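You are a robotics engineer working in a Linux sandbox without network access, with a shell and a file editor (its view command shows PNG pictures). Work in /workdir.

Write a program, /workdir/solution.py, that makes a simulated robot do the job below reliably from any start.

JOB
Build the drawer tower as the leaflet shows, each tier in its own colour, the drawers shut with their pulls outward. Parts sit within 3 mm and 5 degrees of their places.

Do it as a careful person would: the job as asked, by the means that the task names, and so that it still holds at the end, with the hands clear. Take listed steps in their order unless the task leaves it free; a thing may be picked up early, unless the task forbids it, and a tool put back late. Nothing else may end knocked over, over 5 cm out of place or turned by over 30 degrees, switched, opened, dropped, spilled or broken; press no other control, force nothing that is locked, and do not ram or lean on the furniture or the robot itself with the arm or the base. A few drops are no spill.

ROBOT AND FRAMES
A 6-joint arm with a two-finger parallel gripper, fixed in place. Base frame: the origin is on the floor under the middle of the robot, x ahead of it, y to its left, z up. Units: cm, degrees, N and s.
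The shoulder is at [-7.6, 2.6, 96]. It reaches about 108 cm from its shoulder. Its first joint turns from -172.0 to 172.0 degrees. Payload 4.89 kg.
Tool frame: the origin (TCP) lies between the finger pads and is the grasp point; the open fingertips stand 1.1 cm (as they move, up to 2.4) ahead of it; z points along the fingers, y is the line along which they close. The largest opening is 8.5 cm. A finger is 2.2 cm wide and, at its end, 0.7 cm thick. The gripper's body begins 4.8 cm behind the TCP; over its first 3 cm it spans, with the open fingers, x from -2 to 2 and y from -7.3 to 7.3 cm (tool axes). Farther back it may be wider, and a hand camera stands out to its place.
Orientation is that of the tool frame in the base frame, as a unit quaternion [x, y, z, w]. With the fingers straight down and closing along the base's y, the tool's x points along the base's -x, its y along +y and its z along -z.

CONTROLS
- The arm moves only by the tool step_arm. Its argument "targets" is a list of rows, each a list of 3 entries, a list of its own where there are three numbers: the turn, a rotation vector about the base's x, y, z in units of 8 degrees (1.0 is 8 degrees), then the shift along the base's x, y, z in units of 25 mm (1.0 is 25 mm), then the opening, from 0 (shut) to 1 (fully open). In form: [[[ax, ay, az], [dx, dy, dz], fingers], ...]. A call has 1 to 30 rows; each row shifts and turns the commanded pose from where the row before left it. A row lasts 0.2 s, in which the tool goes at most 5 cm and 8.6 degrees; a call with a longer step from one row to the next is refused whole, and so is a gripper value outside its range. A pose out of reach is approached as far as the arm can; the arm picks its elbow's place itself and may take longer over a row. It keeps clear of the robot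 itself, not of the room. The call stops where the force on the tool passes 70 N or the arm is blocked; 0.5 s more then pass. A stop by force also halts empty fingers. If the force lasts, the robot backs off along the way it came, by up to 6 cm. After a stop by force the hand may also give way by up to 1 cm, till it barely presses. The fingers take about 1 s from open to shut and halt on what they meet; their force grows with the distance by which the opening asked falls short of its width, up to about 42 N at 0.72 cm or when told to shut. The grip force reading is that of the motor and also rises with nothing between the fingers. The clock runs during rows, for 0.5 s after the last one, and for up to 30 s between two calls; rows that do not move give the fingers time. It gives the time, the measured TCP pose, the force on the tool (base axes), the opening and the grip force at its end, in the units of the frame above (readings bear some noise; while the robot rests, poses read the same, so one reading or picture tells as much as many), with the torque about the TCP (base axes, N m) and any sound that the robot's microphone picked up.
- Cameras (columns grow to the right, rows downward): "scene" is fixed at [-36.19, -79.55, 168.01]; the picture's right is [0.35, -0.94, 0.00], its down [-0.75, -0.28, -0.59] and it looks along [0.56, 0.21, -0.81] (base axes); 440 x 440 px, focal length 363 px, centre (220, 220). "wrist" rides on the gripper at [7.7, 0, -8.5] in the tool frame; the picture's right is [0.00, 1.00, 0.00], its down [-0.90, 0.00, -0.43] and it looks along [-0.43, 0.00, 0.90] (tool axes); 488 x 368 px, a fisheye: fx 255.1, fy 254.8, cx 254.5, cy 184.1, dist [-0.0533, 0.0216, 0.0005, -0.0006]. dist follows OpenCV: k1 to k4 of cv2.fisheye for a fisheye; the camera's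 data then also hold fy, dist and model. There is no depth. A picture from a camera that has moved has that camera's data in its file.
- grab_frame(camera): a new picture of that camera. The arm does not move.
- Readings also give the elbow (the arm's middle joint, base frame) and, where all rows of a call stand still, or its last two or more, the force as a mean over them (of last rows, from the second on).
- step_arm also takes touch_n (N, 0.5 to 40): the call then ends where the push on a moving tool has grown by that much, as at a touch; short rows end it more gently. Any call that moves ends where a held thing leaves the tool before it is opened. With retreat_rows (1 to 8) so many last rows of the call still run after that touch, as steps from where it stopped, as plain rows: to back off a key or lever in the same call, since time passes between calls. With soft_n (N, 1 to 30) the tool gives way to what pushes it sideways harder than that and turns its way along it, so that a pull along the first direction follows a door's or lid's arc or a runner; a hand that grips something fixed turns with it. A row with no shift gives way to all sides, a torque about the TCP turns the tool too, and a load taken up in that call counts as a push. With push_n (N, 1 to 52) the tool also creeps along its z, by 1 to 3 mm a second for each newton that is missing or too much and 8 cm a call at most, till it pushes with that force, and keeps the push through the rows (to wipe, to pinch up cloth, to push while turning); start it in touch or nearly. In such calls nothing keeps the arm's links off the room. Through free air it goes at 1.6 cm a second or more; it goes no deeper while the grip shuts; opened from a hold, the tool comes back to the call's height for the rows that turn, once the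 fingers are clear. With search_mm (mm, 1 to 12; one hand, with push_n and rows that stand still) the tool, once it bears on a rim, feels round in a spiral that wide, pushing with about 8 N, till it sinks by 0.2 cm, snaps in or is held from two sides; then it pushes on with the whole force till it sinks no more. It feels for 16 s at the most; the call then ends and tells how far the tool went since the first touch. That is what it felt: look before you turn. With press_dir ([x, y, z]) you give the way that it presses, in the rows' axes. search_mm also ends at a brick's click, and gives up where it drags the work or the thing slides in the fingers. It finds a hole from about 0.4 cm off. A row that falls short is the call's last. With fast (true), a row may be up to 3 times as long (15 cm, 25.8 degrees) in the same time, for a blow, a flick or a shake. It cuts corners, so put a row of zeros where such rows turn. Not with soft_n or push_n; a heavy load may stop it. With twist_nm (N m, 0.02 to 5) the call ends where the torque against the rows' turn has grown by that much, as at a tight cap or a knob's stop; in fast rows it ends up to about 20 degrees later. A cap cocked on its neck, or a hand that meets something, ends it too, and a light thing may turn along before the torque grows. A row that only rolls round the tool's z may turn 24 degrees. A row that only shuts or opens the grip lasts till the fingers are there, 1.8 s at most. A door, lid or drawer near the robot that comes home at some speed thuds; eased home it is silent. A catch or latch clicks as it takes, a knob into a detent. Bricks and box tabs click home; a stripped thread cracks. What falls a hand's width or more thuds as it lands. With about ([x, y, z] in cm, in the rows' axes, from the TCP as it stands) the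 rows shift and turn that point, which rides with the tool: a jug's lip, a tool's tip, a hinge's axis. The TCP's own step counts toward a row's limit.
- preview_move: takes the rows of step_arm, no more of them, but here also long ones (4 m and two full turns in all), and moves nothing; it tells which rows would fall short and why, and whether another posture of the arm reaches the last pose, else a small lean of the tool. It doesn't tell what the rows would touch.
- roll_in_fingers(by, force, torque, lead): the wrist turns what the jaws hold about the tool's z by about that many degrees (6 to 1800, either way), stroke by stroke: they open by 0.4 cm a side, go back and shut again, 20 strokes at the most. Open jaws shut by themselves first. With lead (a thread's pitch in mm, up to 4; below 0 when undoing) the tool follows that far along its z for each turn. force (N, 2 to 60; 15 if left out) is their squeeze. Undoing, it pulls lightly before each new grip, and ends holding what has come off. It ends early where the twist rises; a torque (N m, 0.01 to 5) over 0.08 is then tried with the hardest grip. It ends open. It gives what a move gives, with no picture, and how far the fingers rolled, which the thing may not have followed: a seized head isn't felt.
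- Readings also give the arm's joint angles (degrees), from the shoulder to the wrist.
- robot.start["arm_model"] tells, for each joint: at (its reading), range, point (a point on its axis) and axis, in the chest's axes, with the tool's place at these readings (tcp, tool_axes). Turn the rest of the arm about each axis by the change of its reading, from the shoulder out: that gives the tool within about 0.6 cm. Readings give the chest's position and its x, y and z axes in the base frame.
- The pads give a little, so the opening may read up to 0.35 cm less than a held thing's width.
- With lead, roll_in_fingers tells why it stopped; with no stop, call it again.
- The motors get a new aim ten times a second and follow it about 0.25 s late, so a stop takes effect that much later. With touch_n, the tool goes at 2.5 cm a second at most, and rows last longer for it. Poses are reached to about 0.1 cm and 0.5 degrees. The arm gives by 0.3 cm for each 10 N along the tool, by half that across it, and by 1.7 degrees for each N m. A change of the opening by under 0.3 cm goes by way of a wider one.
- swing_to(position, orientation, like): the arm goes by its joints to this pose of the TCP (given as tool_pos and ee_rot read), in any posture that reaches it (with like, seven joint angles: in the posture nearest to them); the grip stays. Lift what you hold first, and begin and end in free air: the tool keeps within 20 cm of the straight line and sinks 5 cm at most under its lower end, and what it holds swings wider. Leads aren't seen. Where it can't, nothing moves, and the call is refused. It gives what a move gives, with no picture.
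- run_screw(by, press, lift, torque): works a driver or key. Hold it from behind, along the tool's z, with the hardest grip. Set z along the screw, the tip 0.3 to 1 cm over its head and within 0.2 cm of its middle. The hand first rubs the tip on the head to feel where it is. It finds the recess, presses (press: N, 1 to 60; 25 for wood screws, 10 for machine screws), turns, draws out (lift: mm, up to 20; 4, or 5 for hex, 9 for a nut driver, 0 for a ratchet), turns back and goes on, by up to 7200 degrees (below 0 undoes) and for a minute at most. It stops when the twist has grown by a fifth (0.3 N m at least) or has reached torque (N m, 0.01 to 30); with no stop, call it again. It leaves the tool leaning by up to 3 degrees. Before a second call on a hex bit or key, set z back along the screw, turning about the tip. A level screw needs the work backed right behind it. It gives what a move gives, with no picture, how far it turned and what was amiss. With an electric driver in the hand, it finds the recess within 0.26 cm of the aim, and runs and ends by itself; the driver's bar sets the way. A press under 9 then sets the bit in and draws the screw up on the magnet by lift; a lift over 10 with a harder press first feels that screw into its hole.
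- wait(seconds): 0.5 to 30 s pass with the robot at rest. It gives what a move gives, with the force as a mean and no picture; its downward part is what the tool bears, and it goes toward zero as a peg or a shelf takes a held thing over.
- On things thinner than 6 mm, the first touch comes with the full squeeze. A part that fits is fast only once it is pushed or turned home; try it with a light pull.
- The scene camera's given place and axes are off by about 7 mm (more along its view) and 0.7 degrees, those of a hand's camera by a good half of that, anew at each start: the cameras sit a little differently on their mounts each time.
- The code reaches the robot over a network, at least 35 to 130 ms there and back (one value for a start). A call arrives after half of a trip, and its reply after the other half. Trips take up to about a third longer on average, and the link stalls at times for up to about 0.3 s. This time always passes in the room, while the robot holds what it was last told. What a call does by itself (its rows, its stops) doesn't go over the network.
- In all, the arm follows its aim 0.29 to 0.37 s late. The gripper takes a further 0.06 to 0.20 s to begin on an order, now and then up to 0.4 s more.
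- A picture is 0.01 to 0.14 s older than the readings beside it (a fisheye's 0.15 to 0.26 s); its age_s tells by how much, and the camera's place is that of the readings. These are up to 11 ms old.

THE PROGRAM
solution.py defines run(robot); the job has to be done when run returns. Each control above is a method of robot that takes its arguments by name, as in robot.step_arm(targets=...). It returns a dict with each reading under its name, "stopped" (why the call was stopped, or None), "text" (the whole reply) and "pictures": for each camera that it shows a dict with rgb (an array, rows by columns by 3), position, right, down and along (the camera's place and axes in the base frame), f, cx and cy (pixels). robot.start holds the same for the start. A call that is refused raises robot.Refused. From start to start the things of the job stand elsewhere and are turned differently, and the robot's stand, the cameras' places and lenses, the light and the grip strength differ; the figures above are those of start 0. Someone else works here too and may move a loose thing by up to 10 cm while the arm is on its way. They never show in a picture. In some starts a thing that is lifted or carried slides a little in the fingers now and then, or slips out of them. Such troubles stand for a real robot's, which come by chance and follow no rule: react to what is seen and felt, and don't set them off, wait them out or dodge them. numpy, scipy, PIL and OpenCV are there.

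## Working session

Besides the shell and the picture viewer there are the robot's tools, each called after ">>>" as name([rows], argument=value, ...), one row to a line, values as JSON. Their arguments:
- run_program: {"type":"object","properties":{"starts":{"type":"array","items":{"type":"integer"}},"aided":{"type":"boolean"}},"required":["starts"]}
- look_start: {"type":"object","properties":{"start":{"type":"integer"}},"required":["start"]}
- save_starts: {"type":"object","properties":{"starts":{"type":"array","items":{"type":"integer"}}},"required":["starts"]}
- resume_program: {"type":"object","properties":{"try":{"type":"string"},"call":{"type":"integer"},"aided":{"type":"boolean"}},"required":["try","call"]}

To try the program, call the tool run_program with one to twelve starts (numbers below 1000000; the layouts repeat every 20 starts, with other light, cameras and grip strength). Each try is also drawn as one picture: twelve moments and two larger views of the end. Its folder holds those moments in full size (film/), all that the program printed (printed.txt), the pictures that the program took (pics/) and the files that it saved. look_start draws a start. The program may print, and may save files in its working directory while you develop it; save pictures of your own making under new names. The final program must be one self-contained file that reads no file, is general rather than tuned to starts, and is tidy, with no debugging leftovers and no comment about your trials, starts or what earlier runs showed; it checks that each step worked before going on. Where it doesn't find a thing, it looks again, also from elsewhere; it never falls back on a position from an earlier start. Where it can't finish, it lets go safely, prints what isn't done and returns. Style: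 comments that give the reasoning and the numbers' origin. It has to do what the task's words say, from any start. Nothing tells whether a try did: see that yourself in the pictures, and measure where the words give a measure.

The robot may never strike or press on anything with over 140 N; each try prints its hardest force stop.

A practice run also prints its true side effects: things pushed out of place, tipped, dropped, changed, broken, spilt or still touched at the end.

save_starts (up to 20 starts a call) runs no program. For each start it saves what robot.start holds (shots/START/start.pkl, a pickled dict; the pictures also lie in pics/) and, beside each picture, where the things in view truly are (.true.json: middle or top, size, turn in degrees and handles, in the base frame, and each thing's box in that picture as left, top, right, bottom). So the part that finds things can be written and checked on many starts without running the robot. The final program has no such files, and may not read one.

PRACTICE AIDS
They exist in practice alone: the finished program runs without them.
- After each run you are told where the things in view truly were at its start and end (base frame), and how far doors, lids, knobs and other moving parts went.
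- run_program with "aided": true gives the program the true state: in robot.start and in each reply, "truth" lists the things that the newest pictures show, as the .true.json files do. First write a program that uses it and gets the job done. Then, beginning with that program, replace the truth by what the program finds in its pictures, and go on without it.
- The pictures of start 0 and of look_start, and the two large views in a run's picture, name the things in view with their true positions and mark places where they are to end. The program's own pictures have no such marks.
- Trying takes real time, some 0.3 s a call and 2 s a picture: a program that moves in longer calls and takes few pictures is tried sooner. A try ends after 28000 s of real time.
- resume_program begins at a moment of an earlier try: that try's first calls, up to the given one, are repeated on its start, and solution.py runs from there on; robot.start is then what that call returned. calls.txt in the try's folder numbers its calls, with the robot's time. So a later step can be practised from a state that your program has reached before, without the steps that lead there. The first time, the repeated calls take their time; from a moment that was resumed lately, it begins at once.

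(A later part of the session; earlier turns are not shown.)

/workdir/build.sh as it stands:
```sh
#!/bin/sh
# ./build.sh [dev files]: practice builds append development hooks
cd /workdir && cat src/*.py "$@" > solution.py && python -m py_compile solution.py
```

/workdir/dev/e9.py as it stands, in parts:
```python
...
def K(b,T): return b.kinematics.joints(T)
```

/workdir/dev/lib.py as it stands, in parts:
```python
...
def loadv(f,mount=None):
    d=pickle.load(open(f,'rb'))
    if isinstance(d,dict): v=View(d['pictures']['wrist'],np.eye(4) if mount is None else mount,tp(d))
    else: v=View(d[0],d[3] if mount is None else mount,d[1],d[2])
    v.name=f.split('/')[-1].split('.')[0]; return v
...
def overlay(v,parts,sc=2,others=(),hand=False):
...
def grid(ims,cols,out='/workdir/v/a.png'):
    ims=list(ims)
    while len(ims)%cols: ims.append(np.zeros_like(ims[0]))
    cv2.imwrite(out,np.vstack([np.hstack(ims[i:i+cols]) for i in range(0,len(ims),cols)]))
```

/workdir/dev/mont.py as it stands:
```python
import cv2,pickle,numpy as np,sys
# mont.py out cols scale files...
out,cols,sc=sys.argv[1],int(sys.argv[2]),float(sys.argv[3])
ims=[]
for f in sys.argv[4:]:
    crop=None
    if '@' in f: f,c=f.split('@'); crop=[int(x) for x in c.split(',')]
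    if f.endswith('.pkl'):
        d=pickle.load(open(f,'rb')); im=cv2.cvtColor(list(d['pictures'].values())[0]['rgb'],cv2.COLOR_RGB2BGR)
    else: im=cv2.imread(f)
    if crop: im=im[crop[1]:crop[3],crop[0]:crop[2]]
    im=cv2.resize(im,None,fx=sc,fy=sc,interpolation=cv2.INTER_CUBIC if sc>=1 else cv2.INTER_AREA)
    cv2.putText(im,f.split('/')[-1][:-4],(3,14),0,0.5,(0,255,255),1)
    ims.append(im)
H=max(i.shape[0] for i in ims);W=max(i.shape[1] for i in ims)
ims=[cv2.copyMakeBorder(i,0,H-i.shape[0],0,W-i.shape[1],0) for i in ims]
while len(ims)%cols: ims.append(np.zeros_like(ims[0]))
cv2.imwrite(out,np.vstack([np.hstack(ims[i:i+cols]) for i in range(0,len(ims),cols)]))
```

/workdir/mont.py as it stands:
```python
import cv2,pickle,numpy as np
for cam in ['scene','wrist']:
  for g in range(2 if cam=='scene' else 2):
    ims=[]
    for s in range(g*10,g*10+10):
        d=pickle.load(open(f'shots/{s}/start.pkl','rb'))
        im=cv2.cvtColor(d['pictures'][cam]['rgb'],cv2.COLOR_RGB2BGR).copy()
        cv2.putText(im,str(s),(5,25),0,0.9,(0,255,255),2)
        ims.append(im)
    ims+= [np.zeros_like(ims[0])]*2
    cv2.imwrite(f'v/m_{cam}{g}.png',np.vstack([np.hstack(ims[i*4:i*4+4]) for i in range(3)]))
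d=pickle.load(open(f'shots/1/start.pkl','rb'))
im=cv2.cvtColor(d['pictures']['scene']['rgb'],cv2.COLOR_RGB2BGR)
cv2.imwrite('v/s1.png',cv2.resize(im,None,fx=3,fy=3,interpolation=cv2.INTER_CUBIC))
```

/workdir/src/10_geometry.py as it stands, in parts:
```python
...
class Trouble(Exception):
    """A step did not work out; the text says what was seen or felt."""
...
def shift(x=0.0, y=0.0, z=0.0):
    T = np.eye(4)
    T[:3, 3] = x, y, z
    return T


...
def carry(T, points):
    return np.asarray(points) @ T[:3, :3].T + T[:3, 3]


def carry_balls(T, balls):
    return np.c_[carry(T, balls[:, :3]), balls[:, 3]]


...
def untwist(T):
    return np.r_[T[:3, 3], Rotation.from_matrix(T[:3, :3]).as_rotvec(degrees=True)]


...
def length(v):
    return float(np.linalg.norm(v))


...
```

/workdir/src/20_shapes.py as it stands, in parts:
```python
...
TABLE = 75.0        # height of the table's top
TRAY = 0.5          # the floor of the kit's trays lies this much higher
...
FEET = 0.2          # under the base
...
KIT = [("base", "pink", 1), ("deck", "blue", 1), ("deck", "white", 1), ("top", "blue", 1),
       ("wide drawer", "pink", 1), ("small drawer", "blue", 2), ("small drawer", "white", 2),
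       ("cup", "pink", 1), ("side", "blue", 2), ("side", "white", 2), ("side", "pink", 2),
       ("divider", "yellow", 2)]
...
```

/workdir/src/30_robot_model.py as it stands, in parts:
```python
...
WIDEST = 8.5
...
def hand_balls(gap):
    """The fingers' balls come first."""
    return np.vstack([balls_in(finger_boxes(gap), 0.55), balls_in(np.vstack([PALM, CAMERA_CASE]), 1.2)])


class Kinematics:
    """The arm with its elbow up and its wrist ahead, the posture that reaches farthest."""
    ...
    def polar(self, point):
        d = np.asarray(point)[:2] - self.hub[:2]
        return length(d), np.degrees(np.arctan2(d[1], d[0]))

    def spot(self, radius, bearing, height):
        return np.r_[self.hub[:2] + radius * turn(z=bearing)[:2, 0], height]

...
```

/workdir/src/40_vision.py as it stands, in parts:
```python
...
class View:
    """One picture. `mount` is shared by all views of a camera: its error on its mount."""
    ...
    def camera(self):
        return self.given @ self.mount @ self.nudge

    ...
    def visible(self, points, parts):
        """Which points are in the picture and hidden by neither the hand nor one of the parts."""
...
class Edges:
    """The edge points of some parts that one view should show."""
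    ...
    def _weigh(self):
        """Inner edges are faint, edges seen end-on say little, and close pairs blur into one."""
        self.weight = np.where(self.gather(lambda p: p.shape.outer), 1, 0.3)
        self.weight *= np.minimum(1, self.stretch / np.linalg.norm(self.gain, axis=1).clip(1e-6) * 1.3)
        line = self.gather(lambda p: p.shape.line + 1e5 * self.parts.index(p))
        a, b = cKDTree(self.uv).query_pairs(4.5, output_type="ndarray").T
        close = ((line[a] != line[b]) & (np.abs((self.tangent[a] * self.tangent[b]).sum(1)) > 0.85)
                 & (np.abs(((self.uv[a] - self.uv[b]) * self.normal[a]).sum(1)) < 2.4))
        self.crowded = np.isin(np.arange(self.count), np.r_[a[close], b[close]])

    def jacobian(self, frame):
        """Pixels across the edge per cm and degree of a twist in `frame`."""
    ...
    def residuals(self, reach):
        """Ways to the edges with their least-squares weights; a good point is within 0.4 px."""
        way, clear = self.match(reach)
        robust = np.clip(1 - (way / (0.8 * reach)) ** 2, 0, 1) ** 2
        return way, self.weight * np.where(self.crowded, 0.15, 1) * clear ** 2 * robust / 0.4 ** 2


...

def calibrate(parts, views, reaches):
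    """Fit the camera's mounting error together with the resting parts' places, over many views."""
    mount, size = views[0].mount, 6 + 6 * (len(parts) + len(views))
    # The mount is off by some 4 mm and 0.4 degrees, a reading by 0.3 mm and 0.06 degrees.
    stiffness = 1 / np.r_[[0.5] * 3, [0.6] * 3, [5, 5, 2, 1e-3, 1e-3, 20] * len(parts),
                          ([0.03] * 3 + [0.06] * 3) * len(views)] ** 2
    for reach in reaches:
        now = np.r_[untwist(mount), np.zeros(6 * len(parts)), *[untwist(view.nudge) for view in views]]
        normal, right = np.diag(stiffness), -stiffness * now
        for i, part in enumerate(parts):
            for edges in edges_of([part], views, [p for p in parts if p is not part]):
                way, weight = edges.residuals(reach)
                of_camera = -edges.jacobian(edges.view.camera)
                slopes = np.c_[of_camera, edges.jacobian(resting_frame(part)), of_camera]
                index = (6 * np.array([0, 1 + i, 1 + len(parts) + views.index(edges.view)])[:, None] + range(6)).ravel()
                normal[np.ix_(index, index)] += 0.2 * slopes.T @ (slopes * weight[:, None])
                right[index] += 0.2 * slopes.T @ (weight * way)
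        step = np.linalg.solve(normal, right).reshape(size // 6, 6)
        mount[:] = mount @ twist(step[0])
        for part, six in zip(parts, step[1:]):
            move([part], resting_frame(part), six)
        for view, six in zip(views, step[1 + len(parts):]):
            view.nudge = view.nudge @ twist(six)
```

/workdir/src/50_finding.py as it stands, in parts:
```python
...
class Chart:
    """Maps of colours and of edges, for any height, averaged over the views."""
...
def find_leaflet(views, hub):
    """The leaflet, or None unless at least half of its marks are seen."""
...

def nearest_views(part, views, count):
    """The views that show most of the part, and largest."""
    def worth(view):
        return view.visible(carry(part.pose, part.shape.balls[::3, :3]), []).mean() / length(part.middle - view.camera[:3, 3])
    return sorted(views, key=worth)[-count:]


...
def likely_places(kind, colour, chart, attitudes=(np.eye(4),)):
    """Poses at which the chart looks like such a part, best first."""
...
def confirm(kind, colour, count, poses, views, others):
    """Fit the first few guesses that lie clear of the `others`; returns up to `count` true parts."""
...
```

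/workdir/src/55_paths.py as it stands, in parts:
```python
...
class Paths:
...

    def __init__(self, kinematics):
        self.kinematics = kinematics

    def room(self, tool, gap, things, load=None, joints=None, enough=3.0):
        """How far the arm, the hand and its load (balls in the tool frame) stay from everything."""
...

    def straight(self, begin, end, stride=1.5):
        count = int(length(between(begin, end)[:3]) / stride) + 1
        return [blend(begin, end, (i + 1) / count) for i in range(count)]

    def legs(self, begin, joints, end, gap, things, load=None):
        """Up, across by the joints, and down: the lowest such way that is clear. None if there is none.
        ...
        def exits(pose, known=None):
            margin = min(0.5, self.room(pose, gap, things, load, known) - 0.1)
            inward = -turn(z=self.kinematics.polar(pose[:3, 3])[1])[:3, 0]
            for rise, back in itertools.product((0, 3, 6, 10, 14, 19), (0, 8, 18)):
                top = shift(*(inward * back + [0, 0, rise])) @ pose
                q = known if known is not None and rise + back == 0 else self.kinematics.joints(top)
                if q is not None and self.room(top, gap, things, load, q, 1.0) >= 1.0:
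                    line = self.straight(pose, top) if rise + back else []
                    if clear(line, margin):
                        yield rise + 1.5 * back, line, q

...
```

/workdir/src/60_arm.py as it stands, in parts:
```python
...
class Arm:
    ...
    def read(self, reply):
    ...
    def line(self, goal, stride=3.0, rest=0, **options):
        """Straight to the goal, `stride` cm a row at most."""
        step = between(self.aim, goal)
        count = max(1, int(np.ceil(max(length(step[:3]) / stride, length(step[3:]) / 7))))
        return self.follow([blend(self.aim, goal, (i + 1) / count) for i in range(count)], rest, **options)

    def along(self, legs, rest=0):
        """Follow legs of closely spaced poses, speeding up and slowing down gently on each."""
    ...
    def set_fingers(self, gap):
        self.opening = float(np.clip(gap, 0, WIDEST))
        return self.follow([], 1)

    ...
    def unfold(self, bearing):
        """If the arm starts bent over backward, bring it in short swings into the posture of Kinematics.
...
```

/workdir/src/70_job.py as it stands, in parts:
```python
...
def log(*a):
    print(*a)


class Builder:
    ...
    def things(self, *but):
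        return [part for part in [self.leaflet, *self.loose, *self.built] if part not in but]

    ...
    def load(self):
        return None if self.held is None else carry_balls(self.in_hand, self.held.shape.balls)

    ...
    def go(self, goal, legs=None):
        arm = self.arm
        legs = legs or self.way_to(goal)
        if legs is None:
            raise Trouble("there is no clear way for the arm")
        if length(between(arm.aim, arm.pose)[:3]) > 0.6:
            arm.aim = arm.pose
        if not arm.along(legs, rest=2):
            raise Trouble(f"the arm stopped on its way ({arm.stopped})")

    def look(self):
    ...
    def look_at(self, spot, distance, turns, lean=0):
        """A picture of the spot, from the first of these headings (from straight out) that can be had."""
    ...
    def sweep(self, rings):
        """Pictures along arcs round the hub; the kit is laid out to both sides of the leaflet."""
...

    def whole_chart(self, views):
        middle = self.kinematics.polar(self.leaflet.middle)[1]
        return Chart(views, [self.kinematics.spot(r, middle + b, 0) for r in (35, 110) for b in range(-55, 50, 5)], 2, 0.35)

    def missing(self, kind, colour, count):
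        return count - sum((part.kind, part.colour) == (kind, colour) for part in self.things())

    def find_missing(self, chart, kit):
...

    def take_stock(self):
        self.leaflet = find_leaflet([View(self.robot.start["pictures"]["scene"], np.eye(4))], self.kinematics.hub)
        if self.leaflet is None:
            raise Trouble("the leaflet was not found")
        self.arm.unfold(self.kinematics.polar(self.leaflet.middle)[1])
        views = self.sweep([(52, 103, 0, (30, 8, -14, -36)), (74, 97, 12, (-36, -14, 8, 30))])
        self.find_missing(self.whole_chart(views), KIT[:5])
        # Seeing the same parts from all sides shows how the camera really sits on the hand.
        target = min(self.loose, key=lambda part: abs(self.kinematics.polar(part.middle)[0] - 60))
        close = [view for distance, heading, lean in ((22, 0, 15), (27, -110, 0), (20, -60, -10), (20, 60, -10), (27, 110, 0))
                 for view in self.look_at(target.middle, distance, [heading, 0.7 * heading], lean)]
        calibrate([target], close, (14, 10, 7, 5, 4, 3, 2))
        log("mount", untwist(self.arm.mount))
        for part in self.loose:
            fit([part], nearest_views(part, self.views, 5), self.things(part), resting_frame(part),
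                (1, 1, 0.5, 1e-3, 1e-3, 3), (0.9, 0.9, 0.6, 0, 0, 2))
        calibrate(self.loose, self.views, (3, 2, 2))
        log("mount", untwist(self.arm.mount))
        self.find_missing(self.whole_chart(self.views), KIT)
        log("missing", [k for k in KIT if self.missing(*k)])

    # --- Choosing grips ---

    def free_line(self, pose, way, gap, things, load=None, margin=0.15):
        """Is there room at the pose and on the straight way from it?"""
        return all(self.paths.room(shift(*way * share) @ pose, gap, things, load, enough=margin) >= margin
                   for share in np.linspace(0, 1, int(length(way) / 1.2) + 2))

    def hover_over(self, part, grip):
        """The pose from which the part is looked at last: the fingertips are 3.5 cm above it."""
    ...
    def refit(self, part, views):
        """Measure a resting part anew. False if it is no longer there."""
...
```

>>> run_program(starts=[11])

```text
start 11: the program crashed; ended at 104 s after 29 calls; force stops 0; side effects: none; picture: runs/011_start11/film.png
truly, at the start (base frame, cm): tower base middle [39.5, -54.1, 77.8], turned -118.0 degrees; side panel middle [21.6, -87.7, 78.6], turned 136.0 degrees; side panel middle [18.9, -85.2, 78.6], turned 136.0 degrees; wide drawer middle [29.8, -37.9, 77.1], turned -141.0 degrees; divider middle [6.0, -73.0, 77.3], turned 136.0 degrees; divider middle [3.9, -70.9, 77.3], turned 136.0 degrees; deck middle [54.9, -21.5, 78.2], turned -44.0 degrees; side panel middle [16.3, -82.8, 78.6], turned 136.0 degrees; side panel middle [13.7, -80.3, 78.6], turned 136.0 degrees; small drawer middle [28.9, -77.3, 77.6], turned 136.0 degrees; small drawer middle [22.7, -71.3, 77.6], turned 136.0 degrees; deck middle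 [67.4, -33.4, 78.2], turned -44.0 degrees; side panel middle [11.1, -77.8, 78.6], turned 136.0 degrees; side panel middle [8.5, -75.3, 78.6], turned 136.0 degrees; small drawer middle [21.7, -49.6, 77.1], turned 55.0 degrees; small drawer middle [10.2, -59.5, 77.6], turned 136.0 degrees
truly, at the end (base frame, cm): tower base middle [40.2, -49.1, 77.8], turned -117.0 degrees; wide drawer middle [29.8, -37.9, 77.1], turned -141.0 degrees; divider middle [6.0, -73.0, 77.3], turned 136.0 degrees; divider middle [3.9, -70.9, 77.3], turned 136.0 degrees; deck middle [54.9, -21.5, 78.2], turned -44.0 degrees; small drawer middle [28.9, -77.3, 77.6], turned 136.0 degrees; small drawer middle [22.7, -71.3, 77.6], turned 136.0 degrees; deck middle [67.4, -33.4, 78.2], turned -44.0 degrees; side panel middle [11.1, -77.8, 78.6], turned 136.0 degrees; side panel middle [8.5, -75.3, 78.6], turned 136.0 degrees; small drawer middle [21.7, -49.6, 77.1], turned 55.0 degrees; small drawer middle [10.2, -59.5, 77.6], turned 136.0 degrees; tower lid middle [46.0, -30.9, 76.7], turned -44.0 degrees; pen cup middle [0.5, -67.7, 78.6], turned 136.0 degrees; drawer tower leaflet middle [66.3, -69.2, 88.3], turned -138.0 degrees; deck tray middle [56.5, -32.3, 75.6], turned -44.0 degrees
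mount [ 0.21  0.35 -1.86 -0.89 -0.57  0.39]
mount [ 0.2   0.51 -1.7  -0.58 -0.49  0.37]
missing [('small drawer', 'white', 2), ('cup', 'pink', 1), ('side', 'white', 2), ('side', 'pink', 2)]
site 79 0.9169048726385007 (62.00000000000001, np.float64(-59.48956378785179)) -134.4895637878518 5.217738764185051
plan 0.0 [-67.9   36.51  91.45 127.96  90.    50.73]
  refit pink base 0.03 [  -0.61    0.52    0.      0.     -0.   -178.34]
Traceback (most recent call last):
  File "solution.py", line 1369, in run
    b.pick(part,grip); b.set_down(goal)
    ~~~~~~^^^^^^^^^^^
  File "solution.py", line 1272, in pick
    raise Trouble(f"the {part} is no longer where it was")
<run_path>.Trouble: the pink base is no longer where it was
```

```bash
cd /workdir && cat runs/011_start11/calls.txt | cut -c1-110; ls runs/011_start11/pics | grep png | tr '\n' ' '; python dev/mont.py v/a.png 4 0.7 $(ls runs/011_start11/pics/*wrist.png | tail -n +7)
```

```text
1 7.8 s step_arm
2 7.9 s grab_frame
3 11.2 s step_arm
4 11.3 s grab_frame
5 14.3 s step_arm
6 14.4 s grab_frame
7 17.4 s step_arm
8 17.5 s grab_frame
9 20.6 s step_arm
10 20.7 s grab_frame
11 24.2 s step_arm
12 24.2 s grab_frame
13 27.8 s step_arm
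14 27.9 s grab_frame
15 31.3 s step_arm
16 31.4 s grab_frame
17 53.1 s step_arm
18 53.2 s grab_frame
19 58.5 s step_arm
20 58.6 s grab_frame
21 62.4 s step_arm
22 62.5 s grab_frame
23 68.4 s step_arm
24 68.4 s grab_frame
25 72.2 s step_arm
26 72.2 s grab_frame
27 96.2 s step_arm
28 103.5 s step_arm
29 103.5 s grab_frame
000_scene.png 000_wrist.png 003_wrist.png 005_wrist.png 008_wrist.png 010_wrist.png 013_wrist.png 015_wrist.png 018_wrist.png 020_wrist.png 023_wrist.png 026_wrist.png 028_wrist.png 031_wrist.png 033_wrist.png 038_wrist.png 
```

View /workdir/v/a.png

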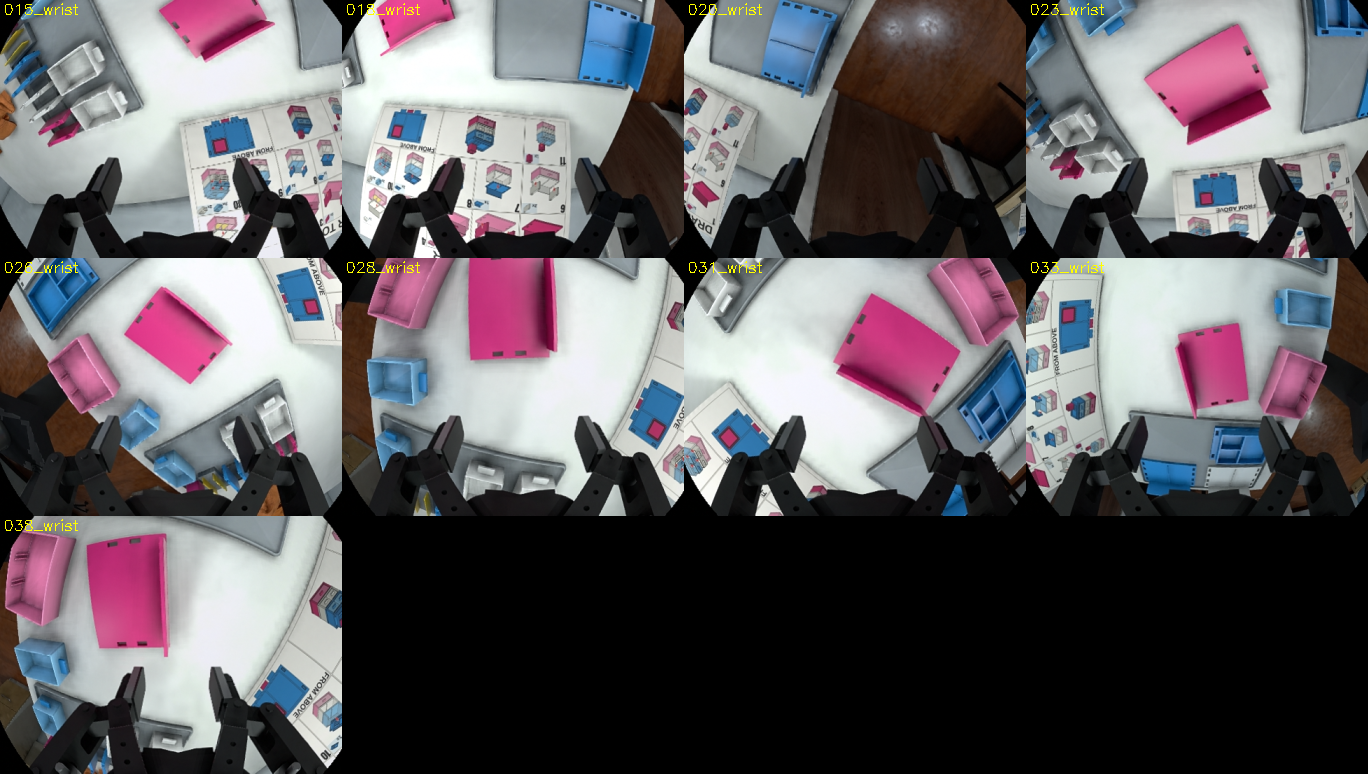

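```bash
cd /workdir && python - <<'E'
s=open('src/40_vision.py').read()
s=s.replace('''                way, weight = edges.residuals(reach)
                of_camera''','''                way, weight = edges.residuals(reach)
                if (weight > 0).mean() < 0.55:      # the part has been moved before or since this view
                    continue
                of_camera''')
open('src/40_vision.py','w').write(s)
E
cat > dev/t8.py <<'E'
exec(open('/workdir/dev/lib.py').read())
for d in sys.argv[1:]:
    mount=np.eye(4); views=[loadv(f,mount) for f in sorted(glob.glob(d+'/v*.pk'))][:13]
    s=int(d.split('start')[1])%20; st=pickle.load(open(f'shots/{s}/start.pkl','rb')); K=Kinematics(st)
    leaf=find_leaflet([View(st['pictures']['scene'],np.eye(4))],K.hub); mid=K.polar(leaf.middle)[1]
    t=time.time()
    ch=Chart(views[:8],[K.spot(r,mid+b,0) for r in (35,110) for b in range(-55,50,5)],2,0.5); parts=[]
    for kind,col,n in KIT[:5]: parts+=confirm(kind,col,n,likely_places(kind,col,ch),ch.views,parts+[leaf])
    print(d,len(parts),time.time()-t)
    calibrate(parts,views[:8],(6,5,4,3,2,2)); print('survey',untwist(mount),time.time()-t)
    calibrate(parts,views,(5,4,3,2,2)); print('all   ',untwist(mount),time.time()-t)
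    for p in parts: print('  ',p,p.pose[2,3].round(2),np.array([(e.residuals(2)[1]>0).mean() if e.count>8 else np.nan for e in (Edges(v,[p],[q for q in parts if q is not p]) for v in views)]))
E
python dev/t8.py runs/011_start11 runs/010_start10 > /tmp/a.txt & python dev/t8.py runs/010_start13 runs/010_start17 > /tmp/b.txt; wait; cat /tmp/a.txt /tmp/b.txt
```

```text
runs/011_start11 5 13.272772073745728
survey [ 0.03 -0.26 -0.2  -0.29  0.58 -0.18] 14.612301588058472
all    [-0.03 -0.16 -0.41 -0.35  0.59 -0.16] 16.433741807937622
   pink base 74.94 [0.96 0.98 0.95 1.    nan 0.8  1.    nan 0.99 0.98 0.89 0.87 0.84]
   blue deck 75.23 [0.96 0.97 0.96  nan  nan  nan 0.98 0.99 1.    nan  nan  nan 0.97]
   white deck 75.23 [0.98 0.95 0.97  nan  nan  nan  nan  nan  nan  nan  nan 1.   0.98]
   blue top 75.3 [0.93 0.95 0.98 1.    nan  nan  nan  nan 0.97 0.98  nan 0.98 0.97]
   pink wide drawer 74.78 [0.97 0.96 0.93 0.98  nan  nan  nan  nan  nan 0.97 0.99 0.99 0.93]
runs/010_start10 4 9.553086042404175
survey [ 0.45 -0.26  0.43 -0.04  0.12 -0.39] 10.601064682006836
all    [ 0.37 -0.36  0.6  -0.03  0.08 -0.33] 11.856528759002686
   pink base 75.23 [0.96 0.97 0.96 0.91  nan 0.99 1.    nan 0.99 1.   1.   0.97 0.96]
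   blue deck 75.6 [0.93 0.98 0.99  nan  nan  nan 1.   0.99  nan  nan  nan 1.   0.94]
   blue top 75.58 [0.98 0.98 0.96  nan  nan  nan  nan  nan  nan 0.97  nan 0.98 0.97]
   pink wide drawer 75.58 [0.95 0.94 1.    nan  nan  nan 0.95 0.95 0.97 1.    nan 0.98 0.94]
runs/010_start13 5 12.254153966903687
survey [0.25 0.43 0.04 0.04 0.09 0.36] 13.471176624298096
all    [0.14 0.42 0.03 0.05 0.1  0.43] 15.515558958053589
   pink base 75.25 [0.99 1.   0.96 0.99  nan 0.97 0.98  nan 1.   0.94 1.    nan  nan]
   blue deck 75.58 [0.94 0.97 1.    nan  nan  nan 0.96 1.   0.97 0.98 0.94 0.96 0.93]
   white deck 75.6 [0.98 0.93 0.94  nan  nan  nan  nan 1.   0.98 1.   0.97 0.96 1.  ]
   blue top 75.6 [0.97 0.97 0.95  nan  nan  nan  nan  nan 0.97 0.97 0.95 0.96 0.92]
   pink wide drawer 75.61 [0.95 0.97 0.97  nan  nan  nan 0.97 0.95 0.99 0.93 0.93 0.92  nan]
runs/010_start17 5 11.718331813812256
survey [-0.02 -0.08  0.18 -0.07  0.02 -0.27] 13.020233154296875
all    [-0.09 -0.04  0.06 -0.04  0.02 -0.23] 14.815502643585205
   pink base 75.26 [0.99 0.91 0.93 0.99 1.   0.91 0.95  nan 0.94 1.   0.86  nan  nan]
   blue deck 75.6 [0.94 0.95 0.92  nan  nan  nan 0.94 0.95 0.95 0.97 0.92 0.95 0.96]
   white deck 75.65 [0.97 0.96 0.91  nan  nan  nan 0.93 0.97 0.98 0.99 0.95 0.93 0.98]
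   blue top 75.63 [0.95 0.94 0.97 0.94  nan  nan 0.97  nan 0.96 0.96 0.96 0.92 0.92]
   pink wide drawer 75.65 [0.94 0.97 0.98 0.87  nan 0.98 0.94 0.98 0.96 0.93 0.93 0.91 1.  ]
```

```bash
cd /workdir && python - <<'E'
s=open('src/40_vision.py').read()
s=s.replace('''                if (weight > 0).mean() < 0.55:      # the part has been moved before or since this view
''','''                if weight.sum() < 0.3 * edges.best.sum():       # the part was moved before or since this view
''')
s=s.replace('''        return way, self.weight * np.where(self.crowded, 0.15, 1) * clear ** 2 * robust / 0.4 ** 2
''','''        return way, self.best * clear ** 2 * robust
''')
s=s.replace('''np.r_[a[close], b[close]])
''','''np.r_[a[close], b[close]])
        self.best = self.weight * np.where(self.crowded, 0.15, 1) / 0.4 ** 2     # a good point is within 0.4 px
''')
s=s.replace('''"""Ways to the edges with their least-squares weights; a good point is within 0.4 px."""''','''"""Ways to the edges with their least-squares weights."""''')
open('src/40_vision.py','w').write(s)
E
sed -i 's/(e.residuals(2)\[1\]>0).mean()/e.residuals(2)[1].sum()\/e.best.sum()/' dev/t8.py
cat >> dev/t8.py <<'E'
    print(np.array([untwist(v.nudge) for v in views]).std(0))
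    grid([overlay(v,parts,1) for v in views[7:13]],3)
E
python dev/t8.py runs/010_start13 runs/011_start11
```

```text
runs/010_start13 5 9.641173124313354
survey [0.25 0.43 0.03 0.04 0.09 0.36] 10.390113115310669
all    [0.14 0.42 0.03 0.05 0.1  0.43] 11.992542028427124
   pink base 75.25 [0.87 0.94 0.82 0.86  nan 0.84 0.88  nan 0.94 0.93 0.88  nan  nan]
   blue deck 75.58 [0.89 0.69 0.84  nan  nan  nan 0.84 0.91 0.82 0.93 0.82 0.89 0.8 ]
   white deck 75.6 [0.92 0.71 0.72  nan  nan  nan  nan 0.97 0.88 0.93 0.91 0.91 0.92]
   blue top 75.6 [0.84 0.87 0.8   nan  nan  nan  nan  nan 0.87 0.88 0.84 0.8  0.9 ]
   pink wide drawer 75.62 [0.69 0.71 0.73  nan  nan  nan 0.74 0.54 0.78 0.48 0.5  0.39  nan]
[0.01 0.01 0.01 0.02 0.02 0.02]
runs/011_start11 5 9.269082069396973
survey [ 0.03 -0.26 -0.2  -0.29  0.58 -0.18] 10.20779275894165
all    [-0.03 -0.16 -0.41 -0.35  0.59 -0.16] 11.343015432357788
   pink base 74.94 [0.86 0.85 0.87 0.92  nan 0.51 0.79  nan 0.93 0.95 0.01 0.01 0.01]
   blue deck 75.24 [0.88 0.78 0.75  nan  nan  nan 0.87 0.93 0.95  nan  nan  nan 0.8 ]
   white deck 75.23 [0.89 0.7  0.77  nan  nan  nan  nan  nan  nan  nan  nan 0.84 0.61]
   blue top 75.3 [0.78 0.84 0.87 0.97  nan  nan  nan  nan 0.96 0.83  nan 0.89 0.86]
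   pink wide drawer 74.78 [0.84 0.64 0.59 0.74  nan  nan  nan  nan  nan 0.71 0.85 0.8  0.59]
[0.02 0.03 0.01 0.05 0.04 0.03]
```

View /workdir/v/a.png

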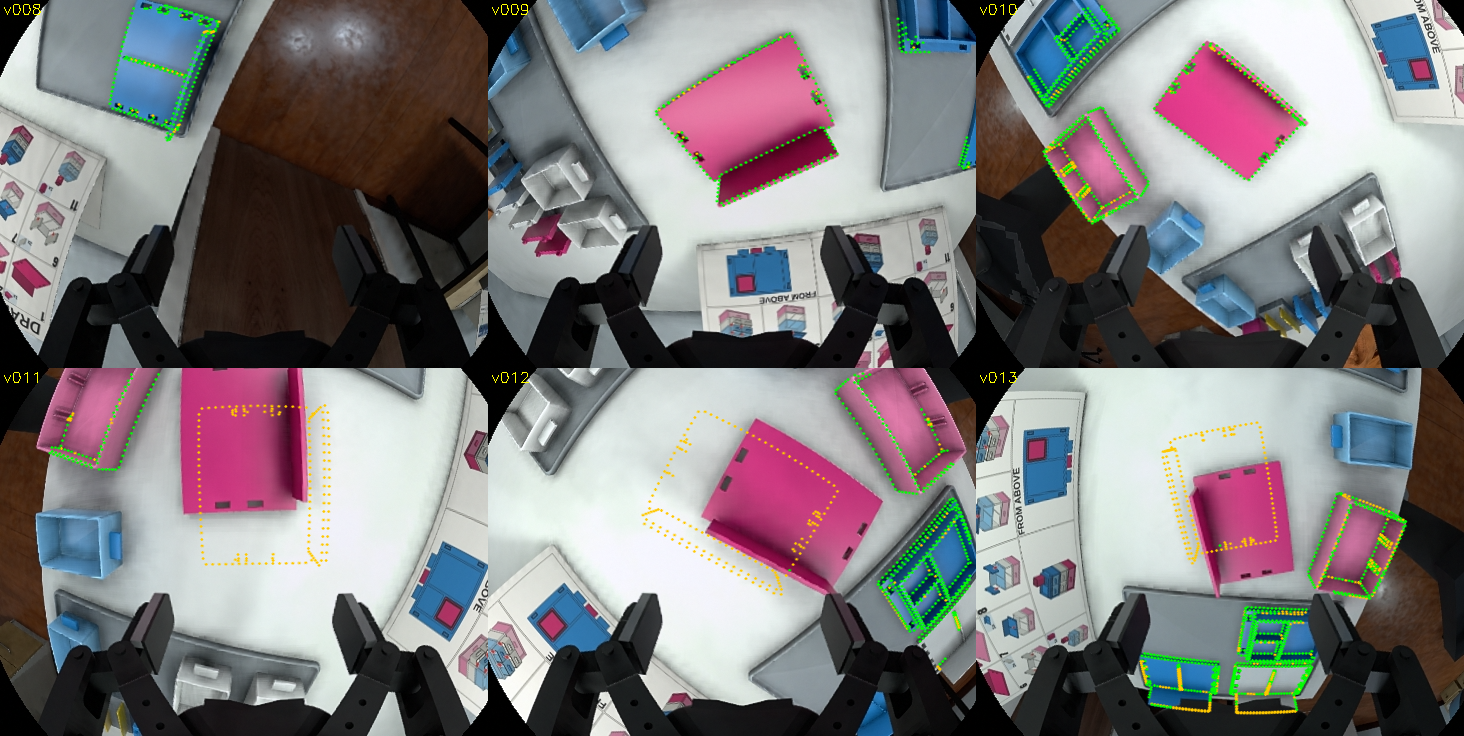

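```bash
cd /workdir && python - <<'E'
s=open('src/40_vision.py').read()
s=s.replace("0.3 * edges.best.sum()","0.2 * edges.best.sum()")
s=s.replace('''def calibrate(parts, views, reaches):
    """Fit the camera's mounting error together with the resting parts' places, over many views."""''','''def calibrate(parts, views, reaches, height_sigma):
    """Fit the camera's mounting error together with the resting parts' places, over many views."""''')
s=s.replace("[5, 5, 2, 1e-3, 1e-3, 20]","[5, 5, height_sigma, 1e-3, 1e-3, 20]")
open('src/40_vision.py','w').write(s)
s=open('src/50_finding.py').read()
s=s.replace('''def nearest_views(part, views, count):
    """The views that show most of the part, and largest."""
    def worth(view):
        return view.visible(carry(part.pose, part.shape.balls[::3, :3]), []).mean() / length(part.middle - view.camera[:3, 3])
    return sorted(views, key=worth)[-count:]
''','''def shown(part, view, others=()):
    """The share of the part that the view should show."""
    return view.visible(carry(part.pose, part.shape.balls[::3, :3]), others).mean()


def nearest_views(part, views, count):
    """The views that show most of the part, and largest."""
    return sorted(views, key=lambda view: shown(part, view) / length(part.middle - view.camera[:3, 3]))[-count:]


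def underside(part):
    """Height of the surface on which the part stands."""
    return carry(part.pose, part.shape.corners)[:, 2].min() - (FEET if part.kind == "base" else 0)
''')
open('src/50_finding.py','w').write(s)
s=open('src/70_job.py').read()
old=s[s.index('    def take_stock'):s.index('    # --- Choosing grips')]
new='''    def calibrate_camera(self, views):
        """Seeing the same parts from all sides shows how the camera really sits on the hand."""
        calibrate(self.loose, views, (6, 5, 4, 3, 2), 2)
        target = min(self.loose, key=lambda part: abs(self.kinematics.polar(part.middle)[0] - 60))
        close = [view for distance, heading, lean in ((22, 0, 15), (27, -110, 0), (20, -60, -10), (20, 60, -10), (27, 110, 0))
                 for view in self.look_at(target.middle, distance, [heading, 0.7 * heading], lean)]
        calibrate(self.loose, views + close, (5, 4, 3, 2), 2)
        # The camera's place along its view is tied down by the known heights: the lowest part is on the table.
        lowest = min(map(underside, self.loose))
        for part in self.loose:
            level = TABLE + (TRAY if underside(part) > lowest + TRAY / 2 else 0)
            part.pose = shift(z=level - underside(part)) @ part.pose
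        calibrate(self.loose, views + close, (5, 4, 3, 2, 2), 1e-3)
        log("mount", untwist(self.arm.mount), lowest)
        return close

    def review(self, views):
        """Forget the loose parts that these fresh views should show but do not; returns them."""
        gone = []
        for part in self.loose:
            showing = [view for view in views if shown(part, view, self.things(part)) > 0.6
                       and length(part.middle - view.camera[:3, 3]) < 40]
            if showing and not self.refit(part, showing[-2:]):
                gone.append(part)
        self.loose = [part for part in self.loose if part not in gone]
        return gone

    def look_around(self, spot):
        """Take stock anew near this spot; a part may have been moved by up to 10 cm."""
        self.arm.set_fingers(WIDEST)
        spot = np.r_[spot[:2], TABLE + 2]
        views = [view for turns in ([-50, -25], [0], [50, 25]) for view in self.look_at(spot, 31, turns)]
        self.review(views)
        self.find_missing(Chart(views, spot, 22, 0.3), KIT)

    def take_stock(self):
        self.leaflet = find_leaflet([View(self.robot.start["pictures"]["scene"], np.eye(4))], self.kinematics.hub)
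        if self.leaflet is None:
            raise Trouble("the leaflet was not found")
        self.arm.unfold(self.kinematics.polar(self.leaflet.middle)[1])
        views = self.sweep([(52, 103, 0, (30, 8, -14, -36)), (74, 97, 12, (-36, -14, 8, 30))])
        self.find_missing(self.whole_chart(views, 0.5), KIT[:5])
        for part in self.review(self.calibrate_camera(views)):
            self.look_around(part.middle)
        self.find_missing(self.whole_chart(self.views, 0.35), KIT)
        log("missing", [k for k in KIT if self.missing(*k)])

'''
s=s.replace(old,new)
s=s.replace('''    def whole_chart(self, views):''','''    def whole_chart(self, views, cell):''').replace("range(-55, 50, 5)], 2, 0.35)","range(-55, 50, 5)], 2, cell)")
s=s.replace('''        if not arm.along(legs, rest=2):
            raise Trouble(f"the arm stopped on its way ({arm.stopped})")
''','''        # Down among the parts, one may stand where it is not known, so the last stretch is felt for.
        guarded = len(legs) > 1 and self.paths.lowest(goal, arm.gap, self.load()) < self.paths.CRUISE
        if not (arm.along(legs[:-1]) and arm.line(goal, 0.5, rest=1, touch_n=8) if guarded else arm.along(legs, rest=2)):
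            raise Trouble(f"the arm stopped on its way ({arm.stopped})")
''')
open('src/70_job.py','w').write(s)
s=open('src/55_paths.py').read()
s=s.replace('''
    def __init__(self, kinematics):''','''    CRUISE = TABLE + 7.5    # clear of any loose part, wherever it may have been put

    def __init__(self, kinematics):''')
s=s.replace('''    def straight(self''','''    def lowest(self, tool, gap, load):
        balls = carry_balls(tool, np.vstack([hand_balls(round(gap, 1)), np.zeros((0, 4)) if load is None else load]))
        return (balls[:, 2] - balls[:, 3]).min()

    def straight(self''')
s=s.replace('''                if q is not None and self.room(top, gap, things, load, q, 1.0) >= 1.0:''','''                if q is not None and self.lowest(top, gap, load) >= self.CRUISE and self.room(top, gap, things, load, q, 1.0) >= 1.0:''')
s=s.replace("(0, 3, 6, 10, 14, 19)","(0, 2, 4, 7, 10, 14, 19)")
open('src/55_paths.py','w').write(s)
E
./build.sh dev/hook.py dev/e9.py
```

```text
(no output)
```

>>> run_program(starts=[11])

```text
start 11: the program ran to its end; ended at 308 s after 165 calls; force stops 0; side effects: none; picture: runs/012_start11/film.png
truly, at the start (base frame, cm): tower base middle [39.5, -54.1, 77.8], turned -118.0 degrees; side panel middle [21.6, -87.7, 78.6], turned 136.0 degrees; side panel middle [18.9, -85.2, 78.6], turned 136.0 degrees; wide drawer middle [29.8, -37.9, 77.1], turned -141.0 degrees; divider middle [6.0, -73.0, 77.3], turned 136.0 degrees; divider middle [3.9, -70.9, 77.3], turned 136.0 degrees; deck middle [54.9, -21.5, 78.2], turned -44.0 degrees; side panel middle [16.3, -82.8, 78.6], turned 136.0 degrees; side panel middle [13.7, -80.3, 78.6], turned 136.0 degrees; small drawer middle [28.9, -77.3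, 77.6], turned 136.0 degrees; small drawer middle [22.7, -71.3, 77.6], turned 136.0 degrees; deck middle [67.4, -33.4, 78.2], turned -44.0 degrees; side panel middle [11.1, -77.8, 78.6], turned 136.0 degrees; side panel middle [8.5, -75.3, 78.6], turned 136.0 degrees; small drawer middle [21.7, -49.6, 77.1], turned 55.0 degrees; small drawer middle [10.2, -59.5, 77.6], turned 136.0 degrees
truly, at the end (base frame, cm): tower base middle [40.6, -51.5, 77.8], turned -132.0 degrees; side panel middle [36.3, -56.4, 78.3], turned -132.0 degrees; side panel middle [45.0, -46.6, 78.3], turned -131.0 degrees; wide drawer middle [29.8, -37.9, 77.1], turned -141.0 degrees; divider middle [6.0, -73.0, 77.3], turned 136.0 degrees; divider middle [3.9, -70.9, 77.3], turned 136.0 degrees; deck middle [54.9, -21.5, 78.2], turned -44.0 degrees; side panel middle [16.3, -82.8, 78.6], turned 136.0 degrees; side panel middle [13.7, -80.3, 78.6], turned 136.0 degrees; small drawer middle [28.9, -77.2, 77.6], turned 136.0 degrees; small drawer middle [22.7, -71.3, 77.6], turned 136.0 degrees; deck middle [67.4, -33.4, 78.2], turned -44.0 degrees; side panel middle [8.5, -75.3, 78.6], turned 136.0 degrees; small drawer middle [21.7, -49.6, 77.1], turned 55.0 degrees; small drawer middle [10.2, -59.5, 77.6], turned 136.0 degrees; tower lid middle [46.0, -30.9, 76.7], turned -44.0 degrees
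0.38] [-0.02, 0.03, -0.06]  None
   z [ 0.04 -0.05  0.76 -0.11 -0.11  0.17] F [-0.43 -0.42  0.33] [-0.01, 0.01, -0.01]  None
   z [ 0.02 -0.07  0.66 -0.11 -0.11  0.17] F [-0.77 -0.55 -0.02] [-0.02, 0.04, 0.06]  None
   z [-0.04 -0.01  0.54 -0.04 -0.26  0.17] F [-0.81 -0.88 -0.04] [0.0, 0.04, 0.01]  None
   z [-0.04 -0.02  0.43 -0.04 -0.26  0.17] F [-0.27 -0.39 -0.26] [0.01, 0.02, 0.0]  None
   z [-0.08 -0.01  0.35 -0.19 -0.32  0.17] F [ 1.49 -0.94  0.21] [-0.05, -0.11, -0.03]  None
   z [-0.09 -0.01  0.25 -0.04 -0.26  0.17] F [ 0.72 -0.66 -0.39] [-0.01, -0.03, 0.04]  None
   z [-0.09 -0.03  0.23 -0.15 -0.22  0.17] F [ 0.05 -0.25  1.65] [-0.02, -0.06, 0.0]  None
   z [-0.09 -0.03  0.23 -0.15 -0.22  0.17] F [-0.27  0.46  5.1 ] [-0.01, -0.02, 0.02]  None
   z [-0.09 -0.03  0.23 -0.15 -0.22  0.17] F [-0.12  0.63  5.41] [-0.02, -0.02, -0.02]  None
   z [-0.09 -0.04  0.23 -0.15 -0.22  0.17] F [-0.42  1.38  7.51] [-0.01, 0.02, 0.0]  None
   z [-0.09 -0.04  0.23 -0.15 -0.22  0.17] F [-0.41  1.72  9.31] [0.03, 0.0, -0.01]  None
   z [-0.09 -0.05  0.23 -0.15 -0.22  0.17] F [-0.74  2.19 11.8 ] [0.05, 0.02, -0.01]  None
   z [-0.05 -0.06  0.21 -0.15 -0.22  0.17] F [-2.67  3.51 14.24] [0.04, 0.0, 0.04]  None
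   z [-0.05 -0.07  0.21 -0.15 -0.22  0.17] F [-1.3   2.68 16.27] [0.14, 0.0, 0.03]  None
   z [-0.05 -0.07  0.21 -0.26 -0.18  0.17] F [-1.77  1.68 18.46] [0.09, 0.1, 0.05]  None
   z [-0.03 -0.08  0.2  -0.15 -0.22  0.17] F [-2.2   1.67 20.79] [0.13, 0.06, -0.03]  None
   z [-0.04 -0.1   0.19 -0.15 -0.22  0.17] F [-2.07  1.43 22.63] [0.22, 0.02, 0.0]  None
   z [-0.08 -0.14  0.16 -0.15 -0.22  0.17] F [-2.51  2.48 24.95] [0.16, 0.06, 0.01]  None
time: 291.1
tool_pos: [36.17, -56.43, 80.49]
ee_rot: [0.358, 0.934, 0.001, 0.001]
force: [-2.6, 2.1, 24.9]
mean force: [-2.51, 2.48, 24.95]
torque: [0.16, 0.06, 0.01]
finger_gap: 0.88
finger_force: 24.5
joint angles: [-74.0, 34.0, 0.0, 98.6, 132.6, 89.8, -32.1]
elbow: [13.33, -22.67, 131.28]
joints allow a turn about the tool's z of: [200.0, -140.0]
chest position: [-0.02, 0.05, 95.99]
chest axes: [[1.0, 0.0, 0.0004], [0.0, 1.0, -0.0005], [-0.0004, 0.0005, 1.0]]
  in hand 0.75 [ 0.13 -0.01 -0.34  0.41  2.01 -0.08] +- [0.03 0.01 0.06 0.4  0.39 0.15]
  tower 0.73 [-0.36  0.07  0.   -0.    0.   -0.24] +- [0.04 0.01 0.02 0.   0.   0.1 ]
  rel [ 0.53 -0.24  0.21 -1.94 -0.27  0.57]
  tower 0.69 [ 0.43 -0.05  0.    0.    0.    0.51] +- [0.01 0.01 0.01 0.   0.   0.09]
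  placed [-0.34  0.45 -0.43  3.85  3.92 -0.8 ] 0.6685197201361317
```

```bash
cd /workdir && grep -v '^[a-z ]*: ' runs/012_start11/printed.txt | cut -c1-150 | head -75; ls runs/012_start11/v*.pk | wc -l
```

```text
mount [-0.04 -0.11 -0.62 -0.42  0.65 -0.3 ] 74.55935807339576
  refit pink base 0.95 [ 0.01 -0.   -0.01 -0.   -0.   -0.04]
  refit blue top 0.92 [-0.01  0.01 -0.    0.   -0.   -0.  ]
  refit pink wide drawer 0.87 [ 0.01 -0.    0.02 -0.    0.   -0.01]
missing []
site 28 1.2959901254104826 (62.00000000000001, np.float64(-56.329752241592395)) -131.3297522415924 5.671390563114671
plan 0.0 [-67.65  37.88  91.33 129.21  90.    50.03]
  refit pink base 0.98 [ 0.02 -0.04  0.08  0.    0.    0.08]
  gripped 0.39 22.2 [1.02 0.1  0.64] [-0.08, -0.11, -0.02] [ 0.    0.01  0.03 -0.1  -0.06 -0.17]
  lifted 0.39 [-0.14 -0.11 -3.64] None 
  in hand 0.91 [ 0.   -0.04  0.02 -0.7  -0.11 -0.06] +- [0.02 0.01 0.05 0.19 0.22 0.09]
  set down stopped in row 8: the force on the tool changed by as much as was asked; the commanded pose now lies on the row's line, as far along as the
  refit pink base 0.92 [ 0.01  0.06 -0.05 -0.   -0.   -0.08]
plan pink side 0.0 [-90.37  61.88  44.26 106.13  90.    43.19]
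  refit pink side 0.86 [ 0.04  0.04 -0.03 -0.    0.    0.14]
  gripped 0.9 24.7 [ 0.27 -0.33  0.04] [-0.03, -0.01, -0.01] [-0.08 -0.02  0.06  0.05 -0.11  0.17]
  lifted 0.9 [0.14 0.12 0.04] None 
  in hand 0.78 [ 0.06 -0.05 -0.16 -0.16  0.38  0.04] +- [0.03 0.01 0.06 0.37 0.38 0.14]
  in hand 0.8 [ 0.09 -0.   -0.14  0.33  0.43 -0.06] +- [0.03 0.01 0.06 0.36 0.39 0.13]
  tower 0.91 [ 0.07  0.04  0.02  0.   -0.    0.29] +- [0.02 0.02 0.02 0.   0.   0.14]
  settled [ 0.05 -0.    0.04  0.18 -0.37 -0.24]
  in hand 0.8 [ 0.07 -0.01 -0.1   0.48  0.28 -0.08] +- [0.04 0.01 0.06 0.37 0.45 0.14]
  tower 0.94 [ 0.05  0.04 -0.02 -0.   -0.   -0.61] +- [0.02 0.02 0.02 0.   0.   0.12]
  settled [ 0.02  0.04 -0.02  0.13  0.05 -0.19]
   z [-0.02  0.03  0.85  0.13  0.05 -0.19] F [ 0.11 -0.08  0.09] [0.02, 0.03, 0.01]  None
   z [-0.02  0.04  0.78  0.13  0.05 -0.19] F [ 0.05 -0.14 -0.17] [-0.02, 0.01, 0.02]  None
   z [-0.01  0.04  0.68  0.13  0.05 -0.19] F [ 0.22  0.06 -0.53] [-0.04, 0.02, 0.01]  None
   z [ 0.01 -0.01  0.63  0.13  0.05 -0.19] F [ 0.3  -0.31  0.16] [-0.03, -0.03, -0.03]  None
   z [ 0.06 -0.04  0.55 -0.01 -0.02 -0.19] F [ 0.95 -0.94  0.93] [-0.05, -0.02, 0.02]  None
   z [ 0.04 -0.03  0.41 -0.04  0.24 -0.19] F [ 0.24 -1.45  0.6 ] [-0.09, 0.06, -0.06]  None
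   z [ 0.05 -0.02  0.3   0.03  0.09 -0.19] F [-0.38 -0.54 -0.22] [-0.01, 0.02, -0.01]  None
   z [ 0.05 -0.05  0.19  0.03  0.09 -0.19] F [-0.13 -0.25 -0.22] [-0.01, -0.02, 0.01]  None
   z [ 0.06 -0.03  0.12 -0.19  0.17 -0.19] F [-1.27 -1.74  0.5 ] [-0.1, 0.06, -0.03]  None
   z [ 0.05  0.    0.03 -0.19  0.17 -0.19] F [-1.71 -2.68  0.53] [-0.15, 0.08, -0.02]  None
   z [ 0.05  0.01 -0.02 -0.11  0.38 -0.19] F [-1.39 -2.71  3.05] [-0.03, 0.15, -0.04]  None
   z [ 0.05  0.   -0.02  0.07  0.19 -0.08] F [-1.3  -0.4   5.04] [0.01, 0.1, -0.04]  None
   z [ 0.05  0.   -0.02  0.07  0.19 -0.08] F [-0.59  0.55  7.21] [0.08, 0.07, -0.02]  None
   z [ 0.06 -0.01 -0.02  0.07  0.19 -0.08] F [-1.31  0.96  9.35] [0.04, 0.12, -0.01]  None
   z [ 0.06 -0.01 -0.02  0.07  0.19 -0.08] F [-1.62  1.77 11.76] [0.08, 0.11, 0.0]  None
   z [ 0.07 -0.02 -0.02  0.07  0.19 -0.08] F [-1.49  2.4  14.39] [0.11, 0.12, -0.04]  None
   z [ 0.1  -0.03 -0.02 -0.15  0.28 -0.19] F [-2.68  0.69 16.04] [0.0, 0.22, -0.01]  None
   z [ 0.09 -0.03 -0.02  0.07  0.19 -0.19] F [ 0.24  1.54 18.17] [0.15, 0.2, -0.02]  None
   z [ 0.12 -0.02 -0.03 -0.08  0.13 -0.08] F [-0.47  0.35 20.27] [0.09, 0.18, 0.01]  None
tool_pos: [45.03, -46.67, 80.5]
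ee_rot: [0.357, 0.934, 0.002, 0.003]
finger_gap: 0.9
finger_force: 24.9
joints allow a turn about the tool's z of: [190.0, -150.0]
  in hand 0.76 [ 0.09 -0.03 -0.11  0.82  0.5   0.09] +- [0.06 0.01 0.07 0.38 0.75 0.14]
  tower 0.93 [ 0.16  0.06  0.05  0.   -0.   -0.02] +- [0.02 0.01 0.02 0.   0.   0.11]
  rel [-0.18 -0.   -0.07 -0.26 -0.48 -0.23]
  tower 0.69 [-0.15 -0.07 -0.06  0.   -0.   -0.69] +- [0.01 0.01 0.02 0.   0.   0.08]
  placed [-0.04  0.03  0.06  0.22 -0.59  0.65] 0.7682833823779875
plan pink side 0.0 [-88.66  68.06  31.85  99.91  90.    44.75]
  refit pink side 0.88 [ 0.05  0.01  0.02  0.    0.   -0.25]
  gripped 0.88 25.1 [ 0.91 -0.61 -0.04] [-0.02, -0.05, 0.02] [ 0.04 -0.07  0.06 -0.32 -0.14  0.18]
  lifted 0.88 [ 0.2  -0.14 -0.1 ] None 
  in hand 0.78 [-0.04 -0.03 -0.08  0.17  0.25 -0.13] +- [0.03 0.01 0.06 0.36 0.38 0.15]
  in hand 0.75 [ 0.06 -0.03 -0.27 -0.27 -0.22  0.04] +- [0.03 0.01 0.08 0.36 0.42 0.14]
  tower 0.86 [-0.15  0.    0.02  0.    0.   -0.12] +- [0.03 0.02 0.02 0.   0.   0.16]
  settled [ 0.04  0.02  0.05 -0.29  0.04  0.01]
  in hand 0.78 [ 0.08 -0.02 -0.3   0.11 -0.2   0.07] +- [0.03 0.01 0.06 0.36 0.4  0.14]
  tower 0.82 [-0.03  0.02 -0.01  0.   -0.    0.33] +- [0.02 0.01 0.02 0.   0.   0.13]
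  settled [ 0.02 -0.02  0.   -0.04 -0.26  0.06]
   z [ 0.03 -0.04  0.85 -0.04 -0.26  0.06] F [ 0.09 -0.42 -0.38] [-0.02, 0.03, -0.06]  None
   z [ 0.04 -0.05  0.76 -0.11 -0.11  0.17] F [-0.43 -0.42  0.33] [-0.01, 0.01, -0.01]  None
   z [ 0.02 -0.07  0.66 -0.11 -0.11  0.17] F [-0.77 -0.55 -0.02] [-0.02, 0.04, 0.06]  None
   z [-0.04 -0.01  0.54 -0.04 -0.26  0.17] F [-0.81 -0.88 -0.04] [0.0, 0.04, 0.01]  None
   z [-0.04 -0.02  0.43 -0.04 -0.26  0.17] F [-0.27 -0.39 -0.26] [0.01, 0.02, 0.0]  None
   z [-0.08 -0.01  0.35 -0.19 -0.32  0.17] F [ 1.49 -0.94  0.21] [-0.05, -0.11, -0.03]  None
   z [-0.09 -0.01  0.25 -0.04 -0.26  0.17] F [ 0.72 -0.66 -0.39] [-0.01, -0.03, 0.04]  None
   z [-0.09 -0.03  0.23 -0.15 -0.22  0.17] F [ 0.05 -0.25  1.65] [-0.02, -0.06, 0.0]  None
   z [-0.09 -0.03  0.23 -0.15 -0.22  0.17] F [-0.27  0.46  5.1 ] [-0.01, -0.02, 0.02]  None
   z [-0.09 -0.03  0.23 -0.15 -0.22  0.17] F [-0.12  0.63  5.41] [-0.02, -0.02, -0.02]  None
   z [-0.09 -0.04  0.23 -0.15 -0.22  0.17] F [-0.42  1.38  7.51] [-0.01, 0.02, 0.0]  None
30
```

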